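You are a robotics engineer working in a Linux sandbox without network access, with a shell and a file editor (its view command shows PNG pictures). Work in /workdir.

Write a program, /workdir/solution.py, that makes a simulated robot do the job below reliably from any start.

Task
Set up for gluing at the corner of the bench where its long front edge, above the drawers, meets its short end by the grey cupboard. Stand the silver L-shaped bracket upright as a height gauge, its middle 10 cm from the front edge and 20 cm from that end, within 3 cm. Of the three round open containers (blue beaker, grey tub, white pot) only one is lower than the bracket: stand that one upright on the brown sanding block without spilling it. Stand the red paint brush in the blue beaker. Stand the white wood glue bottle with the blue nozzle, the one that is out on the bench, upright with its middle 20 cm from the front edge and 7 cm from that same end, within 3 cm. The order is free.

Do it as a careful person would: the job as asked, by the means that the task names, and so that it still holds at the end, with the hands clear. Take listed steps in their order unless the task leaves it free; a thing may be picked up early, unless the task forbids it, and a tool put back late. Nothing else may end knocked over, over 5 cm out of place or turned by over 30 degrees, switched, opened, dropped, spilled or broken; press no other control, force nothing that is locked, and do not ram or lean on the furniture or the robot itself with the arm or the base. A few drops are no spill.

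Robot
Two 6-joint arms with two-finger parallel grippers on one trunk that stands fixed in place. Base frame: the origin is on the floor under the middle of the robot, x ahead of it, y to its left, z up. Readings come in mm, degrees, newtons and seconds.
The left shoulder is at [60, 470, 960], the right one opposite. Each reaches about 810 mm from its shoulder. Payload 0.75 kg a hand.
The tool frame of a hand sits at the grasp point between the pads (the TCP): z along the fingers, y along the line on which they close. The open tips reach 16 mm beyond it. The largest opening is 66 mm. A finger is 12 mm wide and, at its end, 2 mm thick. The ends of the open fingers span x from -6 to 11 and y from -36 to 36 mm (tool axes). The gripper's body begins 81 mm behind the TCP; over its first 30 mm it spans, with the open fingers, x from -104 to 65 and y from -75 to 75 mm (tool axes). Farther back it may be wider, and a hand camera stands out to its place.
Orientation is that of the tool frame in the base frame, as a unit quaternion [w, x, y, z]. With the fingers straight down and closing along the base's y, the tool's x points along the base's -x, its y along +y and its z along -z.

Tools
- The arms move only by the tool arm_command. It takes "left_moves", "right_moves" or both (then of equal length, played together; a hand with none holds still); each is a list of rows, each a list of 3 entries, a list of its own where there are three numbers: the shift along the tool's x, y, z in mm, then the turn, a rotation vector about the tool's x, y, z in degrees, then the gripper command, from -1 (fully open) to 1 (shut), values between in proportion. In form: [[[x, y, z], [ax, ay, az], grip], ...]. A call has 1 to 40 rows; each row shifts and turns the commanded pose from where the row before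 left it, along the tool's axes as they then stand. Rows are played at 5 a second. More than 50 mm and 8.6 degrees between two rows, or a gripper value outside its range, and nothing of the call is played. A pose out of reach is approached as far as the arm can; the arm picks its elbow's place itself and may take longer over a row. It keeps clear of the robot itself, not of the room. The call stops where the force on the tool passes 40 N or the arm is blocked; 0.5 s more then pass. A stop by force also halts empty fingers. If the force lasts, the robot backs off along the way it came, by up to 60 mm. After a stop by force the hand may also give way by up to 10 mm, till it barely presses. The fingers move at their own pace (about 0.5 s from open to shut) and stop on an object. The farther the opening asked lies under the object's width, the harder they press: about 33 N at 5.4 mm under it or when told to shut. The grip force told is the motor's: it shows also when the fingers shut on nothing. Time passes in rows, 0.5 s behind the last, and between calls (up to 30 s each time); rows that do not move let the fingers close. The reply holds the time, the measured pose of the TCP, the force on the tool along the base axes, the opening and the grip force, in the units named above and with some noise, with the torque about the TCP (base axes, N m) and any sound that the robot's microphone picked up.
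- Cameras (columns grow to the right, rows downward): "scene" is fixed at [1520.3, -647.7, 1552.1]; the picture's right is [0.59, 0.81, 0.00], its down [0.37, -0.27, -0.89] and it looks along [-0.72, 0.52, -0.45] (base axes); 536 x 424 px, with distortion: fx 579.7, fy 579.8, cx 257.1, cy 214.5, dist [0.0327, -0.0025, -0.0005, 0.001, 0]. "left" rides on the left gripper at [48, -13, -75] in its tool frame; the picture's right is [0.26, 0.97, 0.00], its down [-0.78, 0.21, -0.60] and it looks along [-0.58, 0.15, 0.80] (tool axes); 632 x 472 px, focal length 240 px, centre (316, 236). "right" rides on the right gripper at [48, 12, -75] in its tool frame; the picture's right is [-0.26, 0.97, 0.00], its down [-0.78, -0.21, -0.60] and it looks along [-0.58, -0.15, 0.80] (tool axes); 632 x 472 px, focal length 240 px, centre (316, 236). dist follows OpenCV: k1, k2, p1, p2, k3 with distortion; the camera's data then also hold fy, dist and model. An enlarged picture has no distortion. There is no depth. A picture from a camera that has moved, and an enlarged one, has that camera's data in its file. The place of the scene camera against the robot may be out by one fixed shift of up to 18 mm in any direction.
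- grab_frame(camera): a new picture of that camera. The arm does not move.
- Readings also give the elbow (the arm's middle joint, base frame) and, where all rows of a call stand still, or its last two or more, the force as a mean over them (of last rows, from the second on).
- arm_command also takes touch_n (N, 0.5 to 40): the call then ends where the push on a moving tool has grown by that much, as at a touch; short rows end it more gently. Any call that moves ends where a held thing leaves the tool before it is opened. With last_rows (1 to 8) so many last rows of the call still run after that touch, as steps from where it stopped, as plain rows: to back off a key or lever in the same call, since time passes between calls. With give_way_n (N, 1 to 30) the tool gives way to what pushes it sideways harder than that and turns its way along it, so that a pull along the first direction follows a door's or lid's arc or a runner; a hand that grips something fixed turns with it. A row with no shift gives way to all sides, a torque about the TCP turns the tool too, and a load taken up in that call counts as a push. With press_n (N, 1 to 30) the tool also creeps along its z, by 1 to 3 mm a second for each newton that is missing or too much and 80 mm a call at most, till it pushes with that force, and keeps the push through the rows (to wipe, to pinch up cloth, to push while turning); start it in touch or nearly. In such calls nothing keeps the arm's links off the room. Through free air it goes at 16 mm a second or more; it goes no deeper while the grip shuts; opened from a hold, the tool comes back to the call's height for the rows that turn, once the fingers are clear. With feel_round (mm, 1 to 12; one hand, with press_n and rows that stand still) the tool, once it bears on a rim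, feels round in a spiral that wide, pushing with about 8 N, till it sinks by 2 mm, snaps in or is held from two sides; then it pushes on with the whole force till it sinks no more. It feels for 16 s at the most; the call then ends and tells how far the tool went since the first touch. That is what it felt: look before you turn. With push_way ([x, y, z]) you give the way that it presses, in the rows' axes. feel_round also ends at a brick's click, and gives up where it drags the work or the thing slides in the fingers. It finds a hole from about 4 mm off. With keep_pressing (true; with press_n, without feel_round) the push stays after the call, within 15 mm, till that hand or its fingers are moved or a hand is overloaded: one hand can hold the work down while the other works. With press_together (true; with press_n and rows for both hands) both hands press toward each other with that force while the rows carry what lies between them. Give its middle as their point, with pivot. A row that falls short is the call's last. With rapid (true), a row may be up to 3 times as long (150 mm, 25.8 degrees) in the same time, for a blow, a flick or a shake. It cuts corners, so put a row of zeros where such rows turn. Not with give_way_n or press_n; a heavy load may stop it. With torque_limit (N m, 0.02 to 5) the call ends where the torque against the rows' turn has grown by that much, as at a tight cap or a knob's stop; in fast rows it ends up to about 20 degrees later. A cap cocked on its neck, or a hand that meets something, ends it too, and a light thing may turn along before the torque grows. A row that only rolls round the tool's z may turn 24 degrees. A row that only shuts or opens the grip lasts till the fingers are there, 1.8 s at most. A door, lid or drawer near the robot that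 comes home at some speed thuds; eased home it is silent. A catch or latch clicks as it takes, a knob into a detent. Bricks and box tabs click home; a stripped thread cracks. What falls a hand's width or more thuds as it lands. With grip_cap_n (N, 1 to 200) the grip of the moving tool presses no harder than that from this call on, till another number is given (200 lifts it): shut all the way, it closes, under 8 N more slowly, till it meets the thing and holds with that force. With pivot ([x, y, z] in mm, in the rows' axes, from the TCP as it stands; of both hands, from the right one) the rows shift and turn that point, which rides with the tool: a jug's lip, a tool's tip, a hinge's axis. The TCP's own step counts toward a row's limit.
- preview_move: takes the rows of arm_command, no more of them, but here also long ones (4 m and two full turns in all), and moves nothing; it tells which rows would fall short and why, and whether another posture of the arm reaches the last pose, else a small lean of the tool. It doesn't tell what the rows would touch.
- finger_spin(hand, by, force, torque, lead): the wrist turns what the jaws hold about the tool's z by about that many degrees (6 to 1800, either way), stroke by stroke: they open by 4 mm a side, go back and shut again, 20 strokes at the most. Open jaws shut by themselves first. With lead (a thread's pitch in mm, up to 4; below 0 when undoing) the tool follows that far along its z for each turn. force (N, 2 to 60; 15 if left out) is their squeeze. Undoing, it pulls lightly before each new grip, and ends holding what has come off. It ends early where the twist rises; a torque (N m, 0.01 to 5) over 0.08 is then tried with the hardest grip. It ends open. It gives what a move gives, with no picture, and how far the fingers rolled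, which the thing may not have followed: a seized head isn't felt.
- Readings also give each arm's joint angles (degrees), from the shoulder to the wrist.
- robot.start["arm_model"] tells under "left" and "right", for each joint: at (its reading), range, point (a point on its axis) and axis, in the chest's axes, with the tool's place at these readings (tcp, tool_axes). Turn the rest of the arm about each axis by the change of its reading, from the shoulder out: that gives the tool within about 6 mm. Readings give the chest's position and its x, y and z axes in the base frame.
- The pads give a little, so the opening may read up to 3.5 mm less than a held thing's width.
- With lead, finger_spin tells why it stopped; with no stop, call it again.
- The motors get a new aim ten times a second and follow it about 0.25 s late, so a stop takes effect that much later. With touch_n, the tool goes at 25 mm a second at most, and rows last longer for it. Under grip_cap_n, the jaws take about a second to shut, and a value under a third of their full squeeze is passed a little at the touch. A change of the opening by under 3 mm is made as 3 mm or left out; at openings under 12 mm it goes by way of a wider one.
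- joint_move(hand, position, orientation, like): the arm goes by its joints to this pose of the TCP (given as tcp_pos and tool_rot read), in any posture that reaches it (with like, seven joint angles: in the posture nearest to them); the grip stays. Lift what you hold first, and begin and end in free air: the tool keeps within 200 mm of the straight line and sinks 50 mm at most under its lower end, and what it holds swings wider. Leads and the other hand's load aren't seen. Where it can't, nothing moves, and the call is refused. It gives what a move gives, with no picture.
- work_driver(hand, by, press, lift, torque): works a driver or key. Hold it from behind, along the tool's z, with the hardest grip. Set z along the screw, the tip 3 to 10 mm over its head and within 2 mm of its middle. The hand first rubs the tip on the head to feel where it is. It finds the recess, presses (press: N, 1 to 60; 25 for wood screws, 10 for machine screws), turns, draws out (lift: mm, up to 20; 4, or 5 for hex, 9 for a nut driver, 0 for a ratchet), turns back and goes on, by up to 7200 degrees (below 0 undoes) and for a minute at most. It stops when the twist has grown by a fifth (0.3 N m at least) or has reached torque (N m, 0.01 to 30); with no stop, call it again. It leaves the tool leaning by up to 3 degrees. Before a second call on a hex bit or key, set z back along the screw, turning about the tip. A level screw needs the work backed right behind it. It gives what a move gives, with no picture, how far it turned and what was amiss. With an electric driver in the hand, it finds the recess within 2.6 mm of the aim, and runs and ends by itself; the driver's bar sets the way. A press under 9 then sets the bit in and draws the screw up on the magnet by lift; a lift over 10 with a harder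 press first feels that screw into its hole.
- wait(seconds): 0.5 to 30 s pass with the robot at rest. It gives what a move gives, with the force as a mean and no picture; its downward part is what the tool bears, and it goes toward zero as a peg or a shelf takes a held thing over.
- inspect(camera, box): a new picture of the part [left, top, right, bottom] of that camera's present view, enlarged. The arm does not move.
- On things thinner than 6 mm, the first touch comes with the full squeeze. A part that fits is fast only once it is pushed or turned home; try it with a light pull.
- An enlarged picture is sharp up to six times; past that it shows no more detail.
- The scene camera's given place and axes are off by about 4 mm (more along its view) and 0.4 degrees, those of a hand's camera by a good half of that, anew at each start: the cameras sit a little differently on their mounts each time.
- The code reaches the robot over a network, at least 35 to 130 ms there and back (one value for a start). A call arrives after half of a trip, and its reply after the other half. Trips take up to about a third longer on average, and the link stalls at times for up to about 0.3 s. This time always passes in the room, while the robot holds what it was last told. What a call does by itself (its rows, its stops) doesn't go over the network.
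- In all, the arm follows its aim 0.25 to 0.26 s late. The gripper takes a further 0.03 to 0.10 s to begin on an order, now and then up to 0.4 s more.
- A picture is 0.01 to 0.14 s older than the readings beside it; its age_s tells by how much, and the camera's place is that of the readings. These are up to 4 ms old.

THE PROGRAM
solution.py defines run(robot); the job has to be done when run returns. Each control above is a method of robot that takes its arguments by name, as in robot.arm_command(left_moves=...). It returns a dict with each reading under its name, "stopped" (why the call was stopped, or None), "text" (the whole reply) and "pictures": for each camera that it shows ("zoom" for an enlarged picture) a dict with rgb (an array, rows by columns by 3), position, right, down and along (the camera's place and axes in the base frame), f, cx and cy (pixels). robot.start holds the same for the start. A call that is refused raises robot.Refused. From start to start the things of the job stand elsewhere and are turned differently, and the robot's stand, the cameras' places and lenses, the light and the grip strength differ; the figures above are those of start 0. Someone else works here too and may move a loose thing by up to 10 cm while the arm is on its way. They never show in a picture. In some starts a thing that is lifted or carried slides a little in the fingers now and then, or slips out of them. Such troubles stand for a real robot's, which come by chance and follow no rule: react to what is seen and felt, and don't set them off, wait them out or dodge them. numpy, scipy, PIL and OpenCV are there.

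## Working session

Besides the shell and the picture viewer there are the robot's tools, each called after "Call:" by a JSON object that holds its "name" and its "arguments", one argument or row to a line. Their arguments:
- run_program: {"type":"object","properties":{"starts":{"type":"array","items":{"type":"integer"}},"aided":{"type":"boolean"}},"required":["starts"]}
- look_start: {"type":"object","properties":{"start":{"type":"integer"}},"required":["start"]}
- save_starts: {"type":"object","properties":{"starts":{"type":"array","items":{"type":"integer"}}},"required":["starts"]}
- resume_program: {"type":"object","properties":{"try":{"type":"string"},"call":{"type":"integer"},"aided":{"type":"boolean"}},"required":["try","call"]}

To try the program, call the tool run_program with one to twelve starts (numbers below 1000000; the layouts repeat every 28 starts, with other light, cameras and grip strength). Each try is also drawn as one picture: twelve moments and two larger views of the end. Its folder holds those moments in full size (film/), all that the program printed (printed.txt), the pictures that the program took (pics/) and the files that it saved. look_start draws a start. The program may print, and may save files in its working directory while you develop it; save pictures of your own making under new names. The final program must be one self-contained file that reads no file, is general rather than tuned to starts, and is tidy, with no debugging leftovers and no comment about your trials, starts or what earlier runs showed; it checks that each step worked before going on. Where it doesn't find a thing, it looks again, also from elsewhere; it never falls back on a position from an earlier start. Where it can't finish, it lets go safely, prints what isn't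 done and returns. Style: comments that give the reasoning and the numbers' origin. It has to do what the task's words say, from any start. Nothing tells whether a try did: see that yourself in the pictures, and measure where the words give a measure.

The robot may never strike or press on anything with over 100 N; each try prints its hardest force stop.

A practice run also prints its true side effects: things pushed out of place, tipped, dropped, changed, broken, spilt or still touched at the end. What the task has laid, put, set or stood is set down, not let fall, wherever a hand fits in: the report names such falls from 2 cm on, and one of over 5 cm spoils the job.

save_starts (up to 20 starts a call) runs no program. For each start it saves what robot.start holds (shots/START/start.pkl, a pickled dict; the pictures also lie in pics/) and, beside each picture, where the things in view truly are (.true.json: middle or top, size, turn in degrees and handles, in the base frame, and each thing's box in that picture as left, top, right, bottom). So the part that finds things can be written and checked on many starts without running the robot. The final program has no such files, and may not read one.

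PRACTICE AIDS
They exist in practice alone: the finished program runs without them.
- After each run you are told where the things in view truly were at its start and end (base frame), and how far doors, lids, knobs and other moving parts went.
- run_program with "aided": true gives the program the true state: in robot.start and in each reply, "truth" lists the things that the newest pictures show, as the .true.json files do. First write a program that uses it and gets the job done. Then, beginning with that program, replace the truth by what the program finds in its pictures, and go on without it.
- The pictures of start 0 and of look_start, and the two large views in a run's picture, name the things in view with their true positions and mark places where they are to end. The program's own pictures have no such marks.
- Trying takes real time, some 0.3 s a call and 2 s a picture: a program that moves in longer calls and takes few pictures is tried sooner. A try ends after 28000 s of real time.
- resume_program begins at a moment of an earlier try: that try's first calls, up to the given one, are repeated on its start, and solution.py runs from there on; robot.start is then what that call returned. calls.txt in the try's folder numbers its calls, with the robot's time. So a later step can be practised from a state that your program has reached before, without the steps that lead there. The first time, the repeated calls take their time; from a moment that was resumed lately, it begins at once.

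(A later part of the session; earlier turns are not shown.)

```bash
cd /workdir && cat src/a_geom.py src/b_things.py src/c_arm.py
```

```text
from collections import Counter
from contextlib import suppress
from functools import partial
from typing import NamedTuple

import cv2
import numpy as np
from scipy.spatial.transform import Rotation

# Units are mm and degrees, in the base frame. A pose is a 4 x 4 matrix.

BENCH = 850.0  # height of the bench top
NEVER = 100.0  # a cost from which on a choice is ruled out


class Trouble(Exception):
    """A step did not work; the caller looks afresh and tries again."""


# ---------------------------------------------------------------- geometry

def spin(axis, degrees):
    """Pose (or array of poses) that turns about axis 0, 1 or 2."""
    a = np.radians(np.asarray(degrees, float))
    i, j = (axis + 1) % 3, (axis + 2) % 3
    pose = np.tile(np.eye(4), a.shape + (1, 1))
    pose[..., i, i] = pose[..., j, j] = np.cos(a)
    pose[..., j, i] = np.sin(a)
    pose[..., i, j] = -np.sin(a)
    return pose


def shift(x=0.0, y=0.0, z=0.0):
    """Pose (or array of poses) that only shifts."""
    x, y, z = np.broadcast_arrays(x, y, z)
    pose = np.tile(np.eye(4), x.shape + (1, 1))
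    pose[..., 0, 3], pose[..., 1, 3], pose[..., 2, 3] = x, y, z
    return pose


def screw(twist):
    """Pose (or array of poses) from a shift and a rotation vector."""
    pose = shift(*twist.T[:3])
    pose[..., :3, :3] = Rotation.from_rotvec(twist[..., 3:], degrees=True).as_matrix()
    return pose


def twist_between(a, b):
    """Shift and rotation vector from pose a to pose b, along a's axes."""
    step = np.linalg.solve(a, b)
    return np.r_[step[:3, 3], Rotation.from_matrix(step[:3, :3]).as_rotvec(degrees=True)]


def carry(pose, points):
    """Points (n x 3) given in a pose's frame, in the base frame."""
    return np.asarray(points) @ np.swapaxes(pose[..., :3, :3], -1, -2) + pose[..., None, :3, 3]


def flat(x, y, yaw=0.0, z=BENCH):
    """Pose of a thing that stands or lies level."""
    return shift(x, y, z) @ spin(2, yaw)


def pointing(heading, tilt, roll=0.0):
    """Fingers down, swung up by tilt toward heading; at roll 0 the camera is underneath."""
    return spin(2, heading) @ spin(1, 180.0 - np.asarray(tilt, float)) @ spin(2, roll)


def bearing(vector):
    return np.degrees(np.arctan2(vector[..., 1], vector[..., 0]))


def is_level(pose):
    """Whether one of the pose's axes is plumb."""
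    return abs(pose[2, :3]).max() > 0.9999


def wrap(degrees):
    return (degrees + 180.0) % 360.0 - 180.0


def grid(*ranges):
    """Every combination of the given values, as one flat array for each range."""
    return [g.ravel() for g in np.meshgrid(*ranges, indexing="ij")]


class Chain:
    """Kinematics of one arm. The lengths follow from robot.start["arm_model"]."""

    UPPER, CRANK, FORE, HAND = 305.94, 11.31, 300.0, 200.0

    def __init__(self, side, start):
        self.sign = 1.0 if side == "right" else -1.0  # the left arm's joints are mirrored
        self.shoulder = np.add(start["arm_model"][side]["point"][1], start["chest position"])

    def frames(self, q):
        """A frame on each of the six joints, then the tool's."""
        q = np.asarray(q, float)
        base = shift(*self.shoulder) @ spin(2, self.sign * q[..., 0])
        upper = base @ spin(1, q[..., 1] + self.CRANK)
        fore = upper @ shift(z=self.UPPER) @ spin(1, q[..., 2] - self.CRANK)
        rolled = fore @ shift(z=self.FORE) @ spin(2, self.sign * q[..., 3])
        hand = rolled @ spin(1, q[..., 4])
        tool = hand @ spin(2, self.sign * q[..., 5]) @ shift(z=self.HAND)
        return base, upper, fore, rolled, hand, tool

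    def tool(self, q):
        return self.frames(q)[-1]

    def jacobian(self, q):
        """The tool's shift and turn, along the base axes, for one degree of each joint."""
        frames = self.frames(q)
        columns = []
        for frame, k in zip(frames, (2, 1, 1, 2, 1, 2)):
            axis = frame[:3, k] * (self.sign if k == 2 else 1.0)
            columns.append(np.r_[np.radians(np.cross(axis, frames[-1][:3, 3] - frame[:3, 3])), axis])
        return np.array(columns).T

    def joints(self, pose):
        """Joint angles with the elbow up and the wrist bent forward; NaN out of reach."""
        wrist = pose[..., :3, 3] - self.HAND * pose[..., :3, 2] - self.shoulder
        out, high = np.hypot(wrist[..., 0], wrist[..., 1]), wrist[..., 2]
        cosine = (out**2 + high**2 - self.UPPER**2 - self.FORE**2) / (2 * self.UPPER * self.FORE)
        bend = np.arccos(np.where(abs(cosine) <= 1, cosine, np.nan))
        lean = np.degrees(np.arctan2(out, high) - np.arctan2(
            self.FORE * np.sin(bend), self.UPPER + self.FORE * np.cos(bend)))
        bend = np.degrees(bend)
        rest = spin(1, -lean - bend) @ spin(2, -bearing(wrist)) @ pose
        return np.stack([self.sign * bearing(wrist), lean - self.CRANK, bend + self.CRANK,
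                         self.sign * bearing(rest[..., :3, 2]),
                         np.degrees(np.arccos(np.clip(rest[..., 2, 2], -1, 1))),
                         self.sign * np.degrees(np.arctan2(rest[..., 2, 1], -rest[..., 2, 0]))], -1)

    def lead(self, q, way):
        """How far each joint's aim must run ahead to move it that way (+1 or -1) against friction.

        Measured as aim minus reading over random moves. The shoulder's friction grows with
        the reach and, with the sag, puts the tool up to 25 mm low when it lifts.
        """
        _, _, fore, _, hand, tool = self.frames(q)
        elbow, wrist, tip = (np.linalg.norm(f[:2, 3] - self.shoulder[:2]) for f in (fore, hand, tool))
        load = 1.5 * elbow / 300 + 1.45 * (wrist - elbow) / 300 + 0.25 * (tip - wrist) / 200
        return np.where(way > 0, [0.14, -0.2 * load, 0.0, 0.15, 0.2, 0.18],
                        [-0.14, -0.95 * load, -0.65, -0.15, -0.2, -0.18])

    @staticmethod
    def strain(q):
        """0 in an easy posture, 1 or more at a limit, and huge beyond one or out of reach.

        The limits keep some degrees off the joints' ends, off the straight wrist (which would
        whirl) and off the straight elbow (where friction reads as a force near the 40 N stop).
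        """
        low, high = np.array([-80, -50, 38, -150, 14, -168]), np.array([100, 66, 150, 150, 121, 168])
        room = np.nan_to_num(np.minimum(q - low, high - q) / [10, 8, 24, 40, 14, 15], nan=-5)
        return np.maximum(1 - room, 0) ** 2 @ [1, 1, 3, 1, 1, 1] + NEVER * (room < 0).any(-1)


# ---------------------------------------------------------------- the things

BLOCK = 30.0  # height of the sanding block
GLUE = 27.0  # height of the glue in the pot
HANDLE = np.array([(-88, 1), (-85, 6), (-78, 10), (-65, 12.3), (-50, 11.3), (-35, 9), (-24, 8),
                   (-15, 9.7), (-5, 14), (5, 17.5), (14, 19.3)])  # the brush's half width along its length

# How else a thing may come to rest after a fall: roll, pitch and height. The brush may stand on
# its edge, lie on the 30 mm block or across an 80 mm rim, or lean on something at any slope.
FALLEN = {
    "bracket": [(90, 0)],
    "bottle": [(90, 0), (0, 90)],
    "brush": [(90, -5), (0, 1, 15), (0, 1, 30), (0, 1, 80)] + [
        (roll, way * pitch) for pitch in (12, 25, 40, 58, 76) for way in (1, -1) for roll in (0, 90)],
}


def outline(corners, step=6.0):
    """Points along a line through the corners, each with its direction (n x 6)."""
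    corners = np.asarray(corners, float)
    along = np.r_[0, np.cumsum(np.linalg.norm(np.diff(corners, axis=0), axis=1))]
    count = round(along[-1] / step)
    at = (np.arange(count) + 0.5) * along[-1] / count
    ahead, behind = (np.array([np.interp(at + d, along, column) for column in corners.T]).T for d in (0.5, -0.5))
    return np.c_[(ahead + behind) / 2, ahead - behind]


def ring(radius, z, step=6.0, squash=1.0):
    angles = np.linspace(0, 2 * np.pi, 73)
    return outline(np.c_[radius * np.cos(angles), squash * radius * np.sin(angles), np.full(73, z)], step)


def flanks(eye, r0, z0, r1, z1, squash=1.0):
    """What an eye sees of the outline of a piece of cone: down one side, round the foot, up the other."""
    x, y = eye[0], eye[1] / squash
    cosine = (r0 + (r1 - r0) * (eye[2] - z0) / (z1 - z0)) / np.hypot(x, y)
    if abs(cosine) > 0.95:
        return np.zeros((0, 6))
    angles = np.arctan2(y, x) + np.linspace(-1, 1, 25) * np.arccos(cosine)
    way = np.c_[np.cos(angles), squash * np.sin(angles), np.zeros(25)]
    foot, head = r0 * way + (0, 0, z0), r1 * way + (0, 0, z1)
    return outline(np.vstack([head[0], foot, head[-1]]), (z1 - z0 + 2 * r0) / 12)


def handle_outline(eye):
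    """The outline of the brush's handle, which is oval in section and 11 mm thick."""
    x, wide = HANDLE.T
    thick = np.minimum(wide, 5.5)
    across = np.c_[wide * (eye[2] - 6.5), -thick * eye[1]]
    rim = np.c_[wide, thick] * across / np.linalg.norm(across, axis=1, keepdims=True)
    return np.vstack([outline(np.c_[x, side * rim + (0, 6.5)], 7) for side in (-1, 1)])


def spots(xs, ys, zs):
    return np.array(grid(xs, ys, zs), float).T


class Thing:
    """A thing of the job: its shape, its looks, and its pose once that is known.

    Its frame lies in the middle of its underside. `boxes` fill it, each given as middle, half
    sizes and the radius of its upright corners; `edges` are the lines that show in pictures;
    `patches` tell points of its surface by colour; `cones` are round parts, whose outline
    depends on the eye's place. Turned by `period` it looks the same.
    """

    def __init__(self, name, period, boxes, edges, patches, cones=()):
        self.name, self.period, self.cones = name, period, cones
        self.pose, self.lost = None, True  # once lost, it still counts as an obstacle where it was last
        self.boxes, self.edges = np.array(boxes, float), np.vstack(edges)
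        self.patches = {colour: np.vstack([p[:, :3] for p in parts]) for colour, parts in patches.items()}

    def marks(self, eye):
        """Its edges, with the round parts' outlines for an eye in its frame, and then its patches."""
        sides = [handle_outline(eye)] if self.name == "brush" else [flanks(eye, *cone) for cone in self.cones]
        return [np.vstack([self.edges, *sides]), *self.patches.values()]

    def gap(self, points, pose=None):
        """Distance of base-frame points from its surface, below 0 inside."""
        pose = self.pose if pose is None else pose
        local = ((points - pose[:3, 3]) @ pose[:3, :3]).astype(np.float32)
        gaps = []
        for *middle, a, b, c, radius in self.boxes:
            x, y, z = (abs(local[..., k] - middle[k]) - half for k, half in enumerate((a - radius, b - radius, c)))
            side = np.hypot(np.maximum(x, 0), np.maximum(y, 0)) + np.minimum(np.maximum(x, y), 0) - radius
            gaps.append(np.hypot(np.maximum(side, 0), np.maximum(z, 0)) + np.minimum(np.maximum(side, z), 0))
        return np.min(gaps, axis=0)

    def balls(self):
        """Points over its surface (as balls of no size), in its own frame."""
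        points = []
        for *middle, a, b, c, radius in self.boxes:
            angles = np.radians(np.arange(22.5, 360, 45) if radius > 10 else np.arange(45, 360, 90))
            way = np.c_[np.cos(angles), np.sin(angles)]
            round_ = np.sign(way) * (a - radius, b - radius) + radius * way
            for z in np.linspace(-c, c, int(c / 18) + 2):
                points.append(middle + np.c_[round_, np.full(len(round_), z)])
            if a > 25 and radius < 10:
                points.append(middle + spots([0], [-b, b], [-c, c]))
        return np.pad(np.vstack(points), ((0, 0), (0, 1)))

    def stance(self, roll, pitch, height=0.0):
        """Its pose when so turned, with its first colour over the origin and its lowest point at that height."""
        turned = spin(1, pitch) @ spin(0, roll)
        x, y, _ = carry(turned, next(iter(self.patches.values()))).mean(0)
        return shift(-x, -y, height - carry(turned, self.balls()[:, :3])[:, 2].min()) @ turned


def make_things():
    """The shapes, measured in pictures of the things."""
    waist = np.linspace(-82, 10, 12)
    wide = np.interp(waist, *HANDLE.T) - 1.5
    return [
        Thing("beaker", 0, [(0, 0, 40, 34, 34, 40, 34)], [ring(33.3, 80)],
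              {"pale blue": [ring(r, z, 14) for r, z in ((26, 10), (29, 43), (32, 76))]}, [(27.7, 0, 33, 78)]),
        Thing("block", 180, [(0, 0, 15, 55, 31, 15, 2)],
              [outline([(-55, -31, 30), (55, -31, 30), (55, 31, 30), (-55, 31, 30), (-55, -31, 30)], 8)],
              {"cork": [spots(np.linspace(-53, 53, 7), [-29, -10, 10, 29], [29]), spots([-53, 0, 53], [-29, 29], [4])]}),
        Thing("bottle", 180, [(0, 0, 55, 33, 21, 55, 17), (0, 0, 120, 23, 18, 12, 17),
                              (0, 0, 142, 14.5, 14.5, 10, 14.5), (0, 0, 164, 5, 5, 12, 5)],
              [ring(14.3, 149.5)],
              {"deep blue": [ring(13, 136, 8), ring(13, 148, 8), ring(4, 157, 8), ring(2, 173, 6)],
               "white": [ring(31, 8, 12, 0.62), ring(31, 98, 10, 0.62), ring(22, 118, 14, 0.72)]},
              [(33.7, 3.5, 33.7, 95, 0.64), (14.3, 133.5, 14.3, 149), (7, 151, 3, 174)]),
        Thing("tub", 0, [(0, 0, 42.5, 38, 38, 42.5, 38)], [ring(37, 85)],
              {"white": [ring(35, z, 16) for z in (12, 47, 81)]}, [(38.5, 2, 38, 80)]),
        Thing("brush", 360, [(-52, 0, 6.5, 36, 12, 6.5, 4), (0, 0, 6.5, 15, 17, 6.5, 4), (51, 0, 6.5, 37, 20.5, 6.5, 2)],
              [outline([(x, -19, 12), (x, 19, 12)], 8) for x in (14, 45)],
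              {"red": [np.c_[waist, side * wide, np.full(12, 6.5)] for side in (-1, 0, 1)],
               "black": [spots([49, 67, 85], [-18, -6, 6, 18], [6.5])]}),
        Thing("pot", 0, [(0, 0, 20, 33, 33, 20, 33)], [ring(32.4, 40), ring(29, GLUE, 12)],
              {"cream": [ring(8, GLUE, 10), ring(22, GLUE, 10)]}, [(28, 2, 32.5, 38)]),
        Thing("bracket", 360, [(-28.7, 0, 30, 1.3, 20, 30, 0), (0, 0, 1.3, 30, 20, 1.3, 0)],
              [outline([(x, -20, z), (x, -20, 60), (x, 20, 60), (x, 20, z), (30, 20, z), (30, -20, z), (x, -20, z)], 9)
               for x, z in ((-30, 0), (-27.5, 2.5))],
              # The upright plate only mirrors the bench. The wood round the foot tells it from the white board.
              {"steel": [spots([-18, -4, 11, 26], [-16, 0, 16], [2.5])],
               "wood": [spots([-15, 0, 15, 30], [-27, 27], [0]), spots([37], [-20, -7, 7, 20], [0])]}),
    ]


# ---------------------------------------------------------------- the arms

OPEN = 66.0  # widest opening
TIP = 16.0  # the finger tips lie this far beyond the TCP


def hand_balls(opening):
    """Balls (x, y, z, radius; tool frame) that cover a hand. The first 18 are the fingers.

    The sizes come from the robot's description and from side views of a hand.
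    """
    balls = [(x, side * (opening / 2 + y), z, r) for side in (-1, 1)
             for xs, y, z, r in (((-4, 4), 1.5, 13.5, 2.5), ((-6, 6), 5.5, -1, 5), ((-11, 11), 12, -20, 8),
                                 ((-17, 17), 18, -44, 11), ((0,), 19, -62, 17)) for x in xs]
    balls += [(x, y, -90, 17) for x in (-10, 10) for y in (-60, -20, 20, 60)]  # rail
    balls += [(48, y, -79, 15) for y in (-12, 12)]  # camera
    balls += [(-90, y, -115, 27) for y in (-8, 8)] + [(-50, 0, -120, 18)]  # box across from it
    balls += [(-12, 0, -120, 32), (0, 0, -160, 36), (0, 0, -200, 38)]  # motor and wrist
    return np.array(balls, float)


def placed(pose, balls):
    """Balls given in a pose's frame (or in each of many), in the base frame."""
    centres = carry(pose, balls[:, :3])
    return np.concatenate([centres, np.broadcast_to(balls[:, 3:], centres.shape[:-1] + (1,))], -1)


def strides(tools):
    """How far a hand goes from each pose to the next: its farthest-going part, so turns count too."""
    marks = carry(tools, [(0, 0, 0), (0, 0, -200), (-170, 0, -90), (0, 170, -90)])
    return np.linalg.norm(np.diff(marks, axis=-3), axis=-1).max(-1)


class Arm:
    """One arm, moved along paths of true joint angles.

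    The readings are off by a fixed angle at each joint, and the camera sits a little off its
    mount. `error` holds those twelve numbers; Eyes works them out from pictures.
    """

    def __init__(self, link, side):
        self.link, self.side = link, side
        self.chain = Chain(side, link.state)
        self.error = np.zeros(12)
        self.asked = self.opened = OPEN  # the opening last ordered, and the one before the last grip
        self.held, self.grip = None, None  # the thing in the hand, and its pose in the tool frame
        self.troubles = 0.0  # how much has gone wrong since it was gripped
        self.wood = None  # the bench's colour in this hand's camera
        self.forget_aim()

    def forget_aim(self):
        """The aim is never told: take it to lie in the middle of each joint's friction."""
        self.way = np.zeros(6)
        self.aim = self.reading() + self.lead(self.reading(), self.way)

    def lead(self, q, way):
        """Friction lead for a way between -1 and 1."""
        ahead, back = self.chain.lead(q, np.ones(6)), self.chain.lead(q, -np.ones(6))
        return (ahead + back) / 2 + way * (ahead - back) / 2

    def reading(self):
        """Joint angles as read; the TCP reading refines their 0.1 degree steps."""
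        q = np.delete(self.link.state[self.side + "_joint angles"], 2)
        miss = self.link.state[self.side + "_tcp_pos"] - self.chain.tool(q)[:3, 3]
        return q + np.linalg.lstsq(self.chain.jacobian(q)[:3], miss, rcond=0.15)[0]

    @property
    def q(self):
        return self.reading() + self.error[:6]

    @property
    def pose(self):
        return self.chain.tool(self.q)

    @property
    def opening(self):
        return self.link.state[self.side + "_grip_width"]

    def balls(self, q=None, opening=None):
        """Balls that cover hand and forearm in the base frame: as they stand, or in other postures."""
        frames = self.chain.frames(self.q if q is None else q)
        forearm = np.array([(0, 0, z, 36) for z in range(50, 300, 50)], float)
        return np.concatenate([placed(frames[-1], hand_balls(self.opening if opening is None else opening)),
                               placed(frames[2], forearm)], -2)

    def play(self, rows, **options):
        for first in range(0, len(rows), 40):
            self.link.state = self.link.robot.arm_command(
                **{self.side + "_moves": rows[first:first + 40]}, **options)
            if self.link.state["stopped"]:
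                self.forget_aim()
                raise Trouble(f"{self.side} arm stopped: {self.link.state['stopped']}")

    def row(self, twist=np.zeros(6)):
        return [twist[:3].tolist(), twist[3:].tolist(), float(1 - 2 * self.asked / OPEN)]

    def set_jaws(self, opening, **options):
        self.asked = opening
        self.play([self.row(), self.row()], **options)

    def drive(self, points, eagerness=1.0):
        """One row for each set of joint angles, with the aim leading by each joint's friction."""
        q = self.q
        origin = self.aim - q - self.lead(q, self.way)
        turning = q.copy()  # where each joint was farthest along its present way
        rows = []
        for point in points:
            turns = (abs(point - turning) > 0.07) & ((point - turning) * self.way <= 0)
            self.way = np.where(turns, np.sign(point - turning) * eagerness, self.way)
            turning = np.where((point - turning) * self.way > 0, point, turning)
            aim = origin + point + self.lead(point, self.way)
            size = twist_between(self.chain.tool(self.aim), self.chain.tool(aim))
            parts = int(max(np.linalg.norm(size[:3]) / 47, np.linalg.norm(size[3:]) / 8)) + 1  # row limits
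            poses = self.chain.tool(np.linspace(self.aim, aim, parts + 1))
            rows += [self.row(twist_between(a, b)) for a, b in zip(poses, poses[1:])]
            self.aim = aim
        self.play(rows)

    def follow(self, path, pace=30.0):
        """Run a path of joint angles, easing in and out, at up to `pace` mm a row."""
        path = np.vstack([self.q, path])
        along = np.r_[0, np.cumsum(strides(self.chain.tool(path)) + 1e-6)]
        count = max(2, int(np.ceil(along[-1] / pace * np.pi / 2)))
        at = along[-1] * (1 - np.cos(np.pi * np.arange(1, count + 1) / count)) / 2
        self.drive(np.array([np.interp(at, along, column) for column in path.T]).T)

    def settle(self, pose, within=3.0, tries=4, point=(0, 0, 0)):
        """Nudge the joints till the tool is at the pose, as measured at a point of the tool frame.

        An error across the jaws counts double. The sticky shoulder and elbow are asked for
        little, and less still where they would have to turn back; the wrist makes up for them.
        """
        weights = np.array([1, 2, 1, 1, 1, 1.0])
        for _ in range(tries):
            q, now = self.q, self.pose
            miss = weights * twist_between(now @ shift(*point), pose @ shift(*point))
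            if np.linalg.norm(miss[:3]) <= within and np.linalg.norm(miss[3:]) < 3:
                return
            slope = np.kron(np.eye(2), now[:3, :3].T) @ self.chain.jacobian(q)
            slope[:3] += np.radians(np.cross(slope[3:].T, point).T)
            slope *= weights[:, None]
            step = np.zeros(6)
            for _ in range(3):
                reluctance = np.array([1.5, 2, 1.5, 0.5, 0.5, 0.3]) * np.where(step * self.way < 0, [1, 3, 2, 1, 1, 1], 1)
                step = np.linalg.solve(slope.T @ slope + np.diag(reluctance**2), slope.T @ miss)
            self.drive([q + step], eagerness=0.8)  # rather short than past: a second turn would hunt

    def line(self, start, goal):
        """Joint angles along the straight way between two poses."""
        twist = twist_between(start, goal)
        count = int(max(np.linalg.norm(twist[:3]) / 8, np.linalg.norm(twist[3:]) / 4)) + 1
        return self.chain.joints(np.array([start @ screw(twist * k / count) for k in range(1, count + 1)]))

    def slide(self, goal, pace=12.0):
        """Go straight to a pose nearby."""
        path = self.line(self.pose, goal)
        if not np.isfinite(path).all() or abs(np.diff(np.vstack([self.q, path]), axis=0)).max() > 45:
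            raise Trouble(f"the {self.side} arm cannot go straight there")
        self.follow(path, pace)


class Link:
    """The robot and its newest readings."""

    def __init__(self, robot):
        self.robot, self.state = robot, robot.start
        self.failures = Trouble, robot.Refused, ValueError  # the last comes of a fit with nothing to go by
```

```bash
cd /workdir && cat src/d_eyes.py src/e_find.py
```

```text
# ---------------------------------------------------------------- pictures and calibration

class Sheet:
    """A square-on map of a level plane: `size` mm round a middle, `pitch` mm a pixel."""

    def __init__(self, middle, size, pitch):
        self.pitch = pitch
        self.corner = np.asarray(middle[:2], float) - np.divide(size, 2)
        self.shape = tuple(np.broadcast_to(np.divide(size, pitch), 2).astype(int)[::-1])

    def place(self, column, row):
        return self.corner + self.pitch * np.stack([column, row], -1)

    def pixel(self, xy):
        return (np.asarray(xy)[..., :2] - self.corner) / self.pitch

    def distance(self, xy):
        """Each pixel's distance from a place."""
        rows, columns = np.ogrid[:self.shape[0], :self.shape[1]]
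        column, row = self.pixel(xy)
        return self.pitch * np.hypot(columns - column, rows - row)


WORK = (560.0, 0.0), (760, 920)  # middle and size of the area that the arms reach over the bench


def blur(image, sigma):
    return cv2.GaussianBlur(image, (0, 0), sigma)


class View:
    """What one hand's camera shows from one place: the whole picture and enlarged parts."""

    def __init__(self, arm, pictures):
        self.arm, self.q, picture = arm, arm.reading(), pictures[0]
        self.told = shift(*picture["position"])
        u, _, v = np.linalg.svd(np.array([picture[k] for k in ("right", "down", "along")]).T)
        self.told[:3, :3] = u @ v
        self.own = np.zeros(6)  # what the arm's errors leave unexplained in this one view
        self.locate()
        self.paste(pictures)

    def locate(self):
        """Work out the camera's true pose; returns its derivative by the arm's twelve errors."""
        chain, error = self.arm.chain, self.arm.error
        self.tool = chain.tool(self.q + error[:6])
        self.pose = self.tool @ np.linalg.solve(chain.tool(self.q), self.told) @ screw(error[6:])
        slope = chain.jacobian(self.q + error[:6])
        slope[:3] += np.radians(np.cross(slope[3:].T, self.pose[:3, 3] - self.tool[:3, 3]).T)
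        slope = np.hstack([slope, np.kron(np.eye(2), self.pose[:3, :3])])
        self.pose[:3, :3] = screw(self.own)[:3, :3] @ self.pose[:3, :3]
        self.pose[:3, 3] += self.own[:3]
        return slope

    def paste(self, pictures):
        """One image of twice the size from all pictures; a fourth layer is 0 on the hand's own fingers."""
        lenses = [np.array([[p["f"], 0, p["cx"] - 0.5], [0, p["f"], p["cy"] - 0.5], [0, 0, 1]]) for p in pictures]
        self.lens = np.array([[2, 0, 0.5], [0, 2, 0.5], [0, 0, 1]]) @ lenses[0]
        size = 2 * pictures[0]["rgb"].shape[1], 2 * pictures[0]["rgb"].shape[0]
        image = cv2.resize(pictures[0]["rgb"], size)
        for lens, picture in zip(lenses[1:], pictures[1:]):
            cv2.warpAffine(picture["rgb"], (self.lens @ np.linalg.inv(lens))[:2], size, image,
                           borderMode=cv2.BORDER_TRANSPARENT)
        seen = np.full(size[::-1], 255, np.uint8)
        for side in (-1, 1):
            # A finger's outline from side views, with about 2 mm to spare.
            corners = [(x * wide, side * (self.arm.opening / 2 + y), z) for x in (-1, 1) for wide, ys, z in (
                (8, (-2, 4), 18), (21, (1, 22), -22), (30, (3, 32), -45), (25, (4, 32), -62)) for y in ys]
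            pixels = self.project(carry(self.tool, corners))
            cv2.fillConvexPoly(seen, cv2.convexHull(pixels.astype(np.int32)), 0)
        self.image = np.dstack([image, seen])

    def project(self, points):
        """Pixels of base-frame points; those behind the camera land far outside."""
        points = (points - self.pose[:3, 3]) @ (self.lens @ self.pose[:3, :3].T).T
        return np.where(points[..., 2:] > 2, points[..., :2] / np.maximum(points[..., 2:], 2), -9999)

    def flatten(self, sheet):
        """The view laid onto the bench top: log colour, and where it is seen."""
        to_camera = np.linalg.inv(self.pose)[:3] @ np.array(
            [[sheet.pitch, 0, sheet.corner[0]], [0, sheet.pitch, sheet.corner[1]], [0, 0, BENCH], [0, 0, 1]])
        laid = cv2.warpPerspective(self.image, self.lens @ to_camera, sheet.shape[::-1],
                                   flags=cv2.INTER_LINEAR | cv2.WARP_INVERSE_MAP)
        rows, columns = np.ogrid[:sheet.shape[0], :sheet.shape[1]]
        seen = (laid[..., 3] == 255) & (to_camera[2, 0] * columns + to_camera[2, 1] * rows + to_camera[2, 2] > 0)
        seen &= sheet.distance(self.pose[:2, 3]) < 2.0 * (self.pose[2, 3] - BENCH)  # flatter is all smear
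        return np.log(laid[..., :3].astype(np.float32) + 8), seen

    def read_grain(self):
        """Note the wood's colour in this light, and its grain as a pattern of even contrast."""
        colour, seen = self.flatten(GRAIN)
        soft = blur(colour, 2)
        red, yellow, light = soft[..., 0] - soft[..., 1], soft[..., 1] - soft[..., 2], soft.mean(2)
        # Anything beige first, wide enough for every colour cast; then what is near its median.
        beige = seen & (red > 0.08) & (red < 0.45) & (yellow > 0.1) & (yellow < 0.55) & (light > 3.7)
        self.wood = np.median(soft[beige], axis=0) if beige.sum() > 500 else np.log([180.0, 150.0, 110.0])
        wood = seen & (light > 3.7) & (abs(red - self.wood[0] + self.wood[1]) < 0.09) & (
            abs(yellow - self.wood[1] + self.wood[2]) < 0.12)
        wood = cv2.erode(wood.astype(np.uint8), np.ones((7, 7))).astype(np.float32)

        def mean(image, sigma):
            return blur(image * wood, sigma) / (blur(wood, sigma) + 1e-3)

        grain = (mean(colour.mean(2), 1) - mean(colour.mean(2), 4)) * wood
        self.grain = np.clip(grain / (np.sqrt(mean(grain**2, 8)) + 2e-3), -2, 2)
        self.on_wood, self.grain_pose = wood > 0, self.pose.copy()

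    def meet_bench(self, rays):
        """Where rays (camera frame) meet the bench, and the derivative by the camera's pose."""
        rays = rays @ self.pose[:3, :3].T
        rays = rays * (BENCH - self.pose[2, 3]) / rays[:, 2:]
        moves = np.concatenate([np.tile(np.eye(3), (len(rays), 1, 1)),
                                np.radians(np.cross(np.eye(3), rays[:, None])).transpose(0, 2, 1)], 2)
        return self.pose[:2, 3] + rays[:, :2], moves[:, :2] - (rays[:, :2] / rays[:, 2:])[..., None] * moves[:, 2:]


GRAIN = Sheet(*WORK, 0.8)  # the grain's streaks are 1 to 2 mm wide


def tie(a, b, reach, step=36):
    """Spots of wood grain that two views share, as rays of each; sought within `reach` mm."""
    half, reach = 24, int(reach / GRAIN.pitch)
    shared = cv2.blur((a.on_wood & b.on_wood).astype(np.float32), (2 * half, 2 * half))
    edge, found = half + reach, []
    for row in range(edge, GRAIN.shape[0] - edge, step):
        for column in range(edge, GRAIN.shape[1] - edge, step):
            if shared[row, column] < 0.7:
                continue
            fit = cv2.matchTemplate(b.grain[row - edge:row + edge, column - edge:column + edge],
                                    a.grain[row - half:row + half, column - half:column + half],
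                                    cv2.TM_CCOEFF_NORMED)
            _, peak, _, (i, j) = cv2.minMaxLoc(fit)
            if peak < 0.4 or not (0 < i < 2 * reach and 0 < j < 2 * reach):
                continue
            n = fit[j - 1:j + 2, i - 1:i + 2]  # a paraboloid through these gives the fraction of a pixel
            skew = (n[2, 2] + n[0, 0] - n[0, 2] - n[2, 0]) / 4
            curve = np.array([[n[1, 2] + n[1, 0] - 2 * peak, skew], [skew, n[2, 1] + n[0, 1] - 2 * peak]])
            if np.linalg.det(curve) > 1e-9:
                di, dj = np.linalg.solve(curve, [(n[1, 0] - n[1, 2]) / 2, (n[0, 1] - n[2, 1]) / 2])
                if max(abs(di), abs(dj)) < 1.5:
                    found.append((column, row, column + i - reach + di, row + j - reach + dj))
    # Where the true match is out of reach, chance ones turn up. Those do not map plane to plane
    # together: any four do, but hardly eight.
    found = np.reshape(found, (-1, 4))
    agree = cv2.findHomography(found[:, :2], found[:, 2:], cv2.RANSAC, 2.0)[1] if len(found) >= 8 else [0]
    found = found[np.flatnonzero(agree) if np.sum(agree) >= 8 else []]
    rays = [carry(np.linalg.inv(view.grain_pose), np.c_[GRAIN.place(*pixels.T), np.full(len(found), BENCH)])
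            for view, pixels in ((a, found[:, :2]), (b, found[:, 2:]))]
    return a, b, rays[0], rays[1]


class Eyes:
    """Takes views, and keeps the arms' errors fitted so that all views agree on the bench top."""

    # Expected size of each joint's error, of the mount's, and of one view's own (mm, degrees).
    ARM_SPREAD = [1.5, 0.8, 1.0, 3.0, 2.5, 3.0, 1.5, 1.5, 2.5, 0.25, 0.25, 0.25]
    OWN_SPREAD = [0.5, 0.5, 0.5, 0.1, 0.1, 0.1]

    def __init__(self, link, arms):
        self.link, self.arms = link, arms
        self.views, self.ties = [], []
        self.wood = None  # spots of the bench top on which the views agree

    def shoot(self, arm, boxes=(), at=None):
        """A view from a hand, with some boxes enlarged, or the part round a base-frame point."""
        robot = self.link.robot
        pictures = [robot.grab_frame(camera=arm.side)["pictures"][arm.side]]
        view = View(arm, pictures)
        if at is not None:
            size = np.array(pictures[0]["rgb"].shape[1::-1]) // 2
            middle = view.project(at) / 2
            corner = np.clip(middle - size / 2, 0, size).astype(int)
            boxes = [[*corner.tolist(), *(corner + size).tolist()]] if (abs(middle - size) < size).all() else []
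        if boxes:
            view.paste(pictures + [robot.inspect(camera=arm.side, box=box)["pictures"]["zoom"] for box in boxes])
        view.other_arm = self.arms[arm is self.arms[0]].balls()
        return view

    def partners(self, view, others, count):
        """The views that share most wood with it. From 60 mm apart the floor no longer matches."""
        shared = [(view.on_wood[::8, ::8] & other.on_wood[::8, ::8]).sum()
                  * (np.linalg.norm(view.pose[:3, 3] - other.pose[:3, 3]) > 60) for other in others]
        return [others[k] for k in np.argsort(shared)[::-1][:count] if shared[k]]

    def adjust(self, tolerances):
        """Gauss-Newton steps on all errors; ties off by more than each tolerance count little."""
        count, own = len(self.views), 12 * len(self.arms)
        spread = np.r_[self.ARM_SPREAD * len(self.arms), self.OWN_SPREAD * count]
        index = {view: 6 * k + np.arange(6) for k, view in enumerate(self.views)}
        for tolerance in tolerances:
            chain = np.hstack([np.zeros((6 * count, own)), np.eye(6 * count)])
            for view in self.views:
                first = 12 * self.arms.index(view.arm)
                chain[index[view], first:first + 12] = view.locate()
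            curve, slope, agreed = np.zeros((6 * count, 6 * count)), np.zeros(6 * count), []
            for a, b, rays_a, rays_b in self.ties:
                (at_a, by_a), (at_b, by_b) = a.meet_bench(rays_a), b.meet_bench(rays_b)
                miss, by = at_a - at_b, np.concatenate([by_a, -by_b], 2)
                # Misses count in parts of the cameras' height, or lowering both would seem a gain.
                by[:, :, [2, 8]] -= miss[..., None] / (a.pose[2, 3] + b.pose[2, 3] - 2 * BENCH)
                square = (miss**2).sum(1)
                weight = (tolerance / (tolerance**2 + square)) ** 2
                both = np.r_[index[a], index[b]]
                curve[np.ix_(both, both)] += np.einsum("n,nij,nik->jk", weight, by, by)
                slope[both] += np.einsum("n,nij,ni->j", weight, by, miss)
                agreed.append(at_a[square < 1])
            now = np.concatenate([arm.error for arm in self.arms] + [view.own for view in self.views])
            now -= np.linalg.solve(chain.T @ curve @ chain + np.diag(spread**-2), chain.T @ slope + now / spread**2)
            for k, arm in enumerate(self.arms):
                arm.error = now[12 * k:12 * k + 12]
            for view in self.views:
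                view.own = now[own + index[view]]
        for view in self.views:
            view.locate()
        return np.vstack(agreed)

    def match(self, reach, step, tolerances):
        """Tie each view to its best partners and fit. Returns the share of those pairs that agree."""
        views = self.views
        for view in views:
            view.read_grain()
        pairs = {tuple(sorted((k, views.index(other)))) for k, view in enumerate(views) for arm in self.arms
                 for other in self.partners(view, [v for v in views if v.arm is arm], 2)}
        self.ties = [tie(views[a], views[b], reach, step) for a, b in sorted(pairs)]
        self.wood = self.adjust(tolerances)
        return np.mean([len(rays) > 0 for _, _, rays, _ in self.ties])

    def calibrate(self, views):
        """Fit from scratch, by wide searches and then a close one.

        Six degrees at 400 mm are 42 mm, and two views may err in opposite ways. So at first only
        some pairs meet, but their fit brings the others within reach.
        """
        self.views = views
        for reach in (50, 50, 80, 50):
            if self.match(reach, 44, (40, 40, 20, 20, 10, 5, 3, 2, 1)) > 0.85:
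                break
        share = self.match(7, 32, (3, 2, 1, 1, 0.7))
        log('calibrated', len(self.wood), len(views), round(share, 2), reach, [arm.error[:6].round(1) for arm in self.arms])
        for arm in self.arms:
            arm.wood = np.median([view.wood for view in views if view.arm is arm], axis=0)
        self.views, self.ties = [], []
        if share < 0.75:
            raise Trouble("the views do not agree on the bench top")


# ---------------------------------------------------------------- finding things

# Ranges of log(red / green), log(green / blue) and log brightness, each less that of the
# bench's wood in the same camera, which takes out the colour cast and the light.
COLOURS = {
    "pale blue": ((-0.6, -0.22), (-0.6, -0.2), (-1.2, 0.5)),
    "deep blue": ((-1.5, -0.36), (-1.5, -0.55), (-1.5, 0.3)),
    "cork": ((0.06, 0.4), (0.11, 0.6), (-1.0, 0.4)),
    "red": ((0.35, 2.0), (-0.35, 0.12), (-1.5, 0.4)),
    "black": ((-0.3, 0.3), (-0.4, 0.25), (-4.0, -0.85)),
    "cream": ((-0.18, -0.06), (-0.14, 0.05), (0.05, 0.9)),
    "white": ((-0.25, -0.07), (-0.34, -0.1), (-0.7, 1.0)),
    "steel": ((-0.27, -0.04), (-0.33, -0.05), (-0.8, 1.0)),
    "wood": ((-0.07, 0.08), (-0.09, 0.1), (-0.6, 0.5)),
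}


def packed(image):
    """A map in thousandths, at half the memory."""
    return (1000 * image).astype(np.int16)


class Sight:
    """A view made ready for asking how well a thing in some pose would explain it.

    A map of level n has 1 / 2**n of the view's size.
    """

    def __init__(self, view):
        self.view, self.eye, self.maps = view, view.pose[:3, 3], {}
        logs, seen = self.logs(1)
        self.tones = packed(np.dstack([logs @ np.float32([[1, 0, 1 / 3], [-1, 1, 1 / 3], [0, -1, 1 / 3]]), seen]))

    def eye_from(self, pose):
        return carry(np.linalg.inv(pose), [self.eye])[0]

    def logs(self, level):
        """Log colour, less that of the wood, and where the hand's own fingers are not in the way."""
        logs = np.log(self.view.image[..., :3] + np.float32(8)) - np.float32(self.view.arm.wood)
        for _ in range(level):
            logs = cv2.pyrDown(logs)
        return logs, self.view.image[::2**level, ::2**level, 3:] > 0

    def edges(self, distance, sharp):
        """A map of edges, about 1 mm wide at that distance, as cosine and sine of twice their angle; and its level."""
        level = int(np.clip(round(np.log2(0.5 * self.view.lens[0, 0] / distance)), 0, 2))
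        if level not in self.maps:
            logs, seen = self.logs(level)
            gx, gy = (cv2.Sobel(blur(logs, 1.1), -1, *order, scale=0.15) for order in ((1, 0), (0, 1)))
            xx, yy, xy = ((a * b).mean(2) for a, b in ((gx, gx), (gy, gy), (gx, gy)))
            # A step of 12 % in brightness counts half, so the wood's grain counts little.
            fine = np.dstack([xx - yy, 2 * xy]) / (xx + yy + 0.04**2)[..., None] * seen
            self.maps[level] = (packed(2 * blur(cv2.pyrDown(fine), 1.9)), level + 1), (packed(fine), level)
        return self.maps[level][int(sharp)]

    @staticmethod
    def read(pixels, image, level):
        return cv2.remap(image, (pixels / 2**level).astype(np.float32), None, cv2.INTER_LINEAR) * np.float32(0.001)

    def sees(self, points):
        return self.read(self.view.project(points), self.tones, 1)[..., 3] > 0.99

    def colour(self, points, name):
        """For each point, how well it has that colour (0 to 1) and whether it is in view."""
        tones = self.read(self.view.project(points), self.tones, 1)
        low, high = np.float32(COLOURS[name]).T
        inside = np.minimum(tones[..., :3] - low, high - tones[..., :3]) / np.float32([0.06, 0.06, 0.25])
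        seen = tones[..., 3] > 0.99
        return np.clip(0.5 + inside.min(-1), 0, 1) * seen, seen

    def edge(self, points, ways, sharp):
        """For each point, how clearly an edge runs that way (-1 to 1) and whether it is in view."""
        pixels = self.view.project(points)
        x, y = np.moveaxis(self.view.project(points + ways) - pixels, -1, 0)
        edges = self.edges(np.linalg.norm(points[0].mean(0) - self.eye), sharp)
        cosine, sine = np.moveaxis(self.read(pixels, *edges), -1, 0)
        seen = self.sees(points)
        return (cosine * (y * y - x * x) - sine * 2 * x * y) / (x * x + y * y + 1e-6) * seen, seen


def rate(thing, poses, sights, sharp, shown=None, step=1):
    """How well each pose fits the edges and the colours (two rows), and in how many views' worth.

    shown holds for each sight the thing's marks and how much each counts. These weights stay
    the same for all poses, or a pose would gain by hiding its poorer marks. Without it,
    every step-th mark of the first pose's outline counts wherever it is in view.
    """
    total, count = np.zeros((2, 2, len(poses)))
    for k, sight in enumerate(sights):
        groups = shown[k] if shown else [(marks[::step], None) for marks in thing.marks(sight.eye_from(poses[0]))]
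        for (marks, weights), colour in zip(groups, [None, *thing.patches]):
            points = carry(poses, marks[:, :3])
            if colour:
                values, seen = sight.colour(points, colour)
            else:
                values, seen = sight.edge(points, marks[:, 3:] @ np.swapaxes(poses[:, :3, :3], 1, 2), sharp)
            row, size = (1, len(marks) * len(thing.patches)) if colour else (0, len(marks))
            total[row] += (values @ weights if shown else values.sum(1)) / size
            count[row] += (weights.sum() if shown else seen.sum(1)) / size
    return total, count


def promise(total, count):
    """One number from a rating, to steer by: the colours lead to a thing before its edges meet.

    The added part of a view keeps a lucky glimpse from outdoing a full sight.
    """
    edges, colours = total / (count + 0.3)
    return (edges + 0.15) * (colours + 0.05)


def merit(total, count):
    """One number from a rating, to judge by: mainly the edges, as shadow and gloss spoil colours."""
    colours = (total[1] + 0.07) / (count[1] + 0.1)  # 0.7 where none is in view
    return total[0] / (count[0] + 1e-9) * (colours + 0.3)


def polish(thing, pose, sights, spread, shown=None, frame=None, stiffness=0.002):
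    """The best pose near a guess, by random steps that shrink.

    spread gives the first steps' size along and about the axes of `frame` (else the thing's own).
    """
    frame = pose if frame is None else frame
    inside = np.linalg.solve(frame, pose)
    random, best = np.random.default_rng(0), np.zeros(6)
    count = 45 * np.count_nonzero(spread)
    for scale in (1, 0.75, 0.55, 0.4, 0.3, 0.2, 0.14, 0.1, 0.07):
        twists = best + scale * random.normal(size=(count, 6)) * spread
        twists[0] = best
        scores = promise(*rate(thing, frame @ screw(twists) @ inside, sights, scale * max(spread[:3]) < 1.5, shown))
        scores -= stiffness * ((twists / (spread + 1e-9)) ** 2).sum(1)  # what the views leave open stays as it was
        best = twists[np.argsort(scores)[-2 if scale > 0.35 else -8:]].mean(0)
    return frame @ screw(best) @ inside


def search(thing, places, sights, stance):
    """A few poses that may be a thing's, at any of the places (n x 3) and in the given stance.

    Every place that shows a fair share of its colour is tried in every turn. For the bracket
    that is the whole white board too, so the rough rating only names up to ten contenders.
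    """
    name, points = next(iter(thing.patches.items()))
    points = carry(stance, points)
    core = points[np.argsort(np.hypot(points[:, 0], points[:, 1]))[:9]] if thing.period else points[::3]
    found = np.mean([sight.colour(places[:, None] + core, name) for sight in sights], axis=(0, 3))
    share = found[0] / (found[1] + 0.1)
    x, y, z = places[np.argsort(-share)[:max(300, (share > 0.25).sum())]].T
    period = thing.period if stance[2, 2] == 1 else 360
    frames = np.array([flat(x, y, yaw, z) for yaw in range(0, period or 1, 12)])
    ratings = [rate(thing, turned @ stance, sights, False, step=2) for turned in frames]
    scores = np.array([merit(total, count + 0.5) for total, count in ratings])
    poses, least = [], 0.65 * scores.max()
    while len(poses) < 10 and scores.max() > least:
        frame = frames[np.unravel_index(scores.argmax(), scores.shape)]
        poses.append(polish(thing, frame @ stance, sights, np.array([3, 3, 0, 0, 0, 6 * bool(period)]), frame=frame))
        scores[abs(frames - frame)[..., :2, :].max(-2) @ [20, 20, 0, 1] < 30] = -9  # within 30 mm, less with a turn
    return poses


def find_corner(sights, wood):
    """The bench's corner as a pose: x runs along the front edge, y along the end.

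    The robot faces the corner, with the drawers to its right. The edges are the clearest two
    lines, square to each other and at the bench's height, just outside the spots known to be wood.
    """
    along = np.arange(20, 500, 30)
    front = Thing("front", 360, [], [outline([(0, 0, 0), (500, 0, 0)], 8)], {"wood": [spots(along, [8, 25], [0])]})
    end = Thing("end", 360, [], [outline([(0, 0, 0), (0, 500, 0)], 8)], {"wood": [spots([8, 25], along, [0])]})
    outward, rough = np.arange(-6, 45, 2.5), []
    for heading in np.arange(-75, -15, 1.0):
        frame = flat(0, 0, heading)
        frame = frame @ shift(*np.percentile(wood @ frame[:2, :2], 0.3, axis=0))
        by_end = promise(*rate(end, frame @ shift(x=-outward), sights, False))
        by_front = promise(*rate(front, frame @ shift(y=-outward), sights, False))
        rough.append((by_end.max() + by_front.max(), frame @ shift(-outward[by_end.argmax()], -outward[by_front.argmax()])))
    both = Thing("corner", 360, [], [front.edges, end.edges], {"wood": [front.patches["wood"], end.patches["wood"]]})
    corner = polish(both, max(rough, key=lambda pair: pair[0])[1], sights, np.array([3, 3, 0, 0, 0, 0.6]))
    clear = [np.divide(*rate(edge, corner[None], sights, True))[0, 0] for edge in (front, end)]
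    log('corner', corner[:2, 3].round(1), bearing(corner[:3, 0]).round(1), np.round(clear, 2), np.percentile((wood - corner[:2, 3]) @ corner[:2, :2], 0.3, axis=0).round())
    if not min(clear) > 0.12:
        raise Trouble("the bench's corner was not found")
    return corner
```

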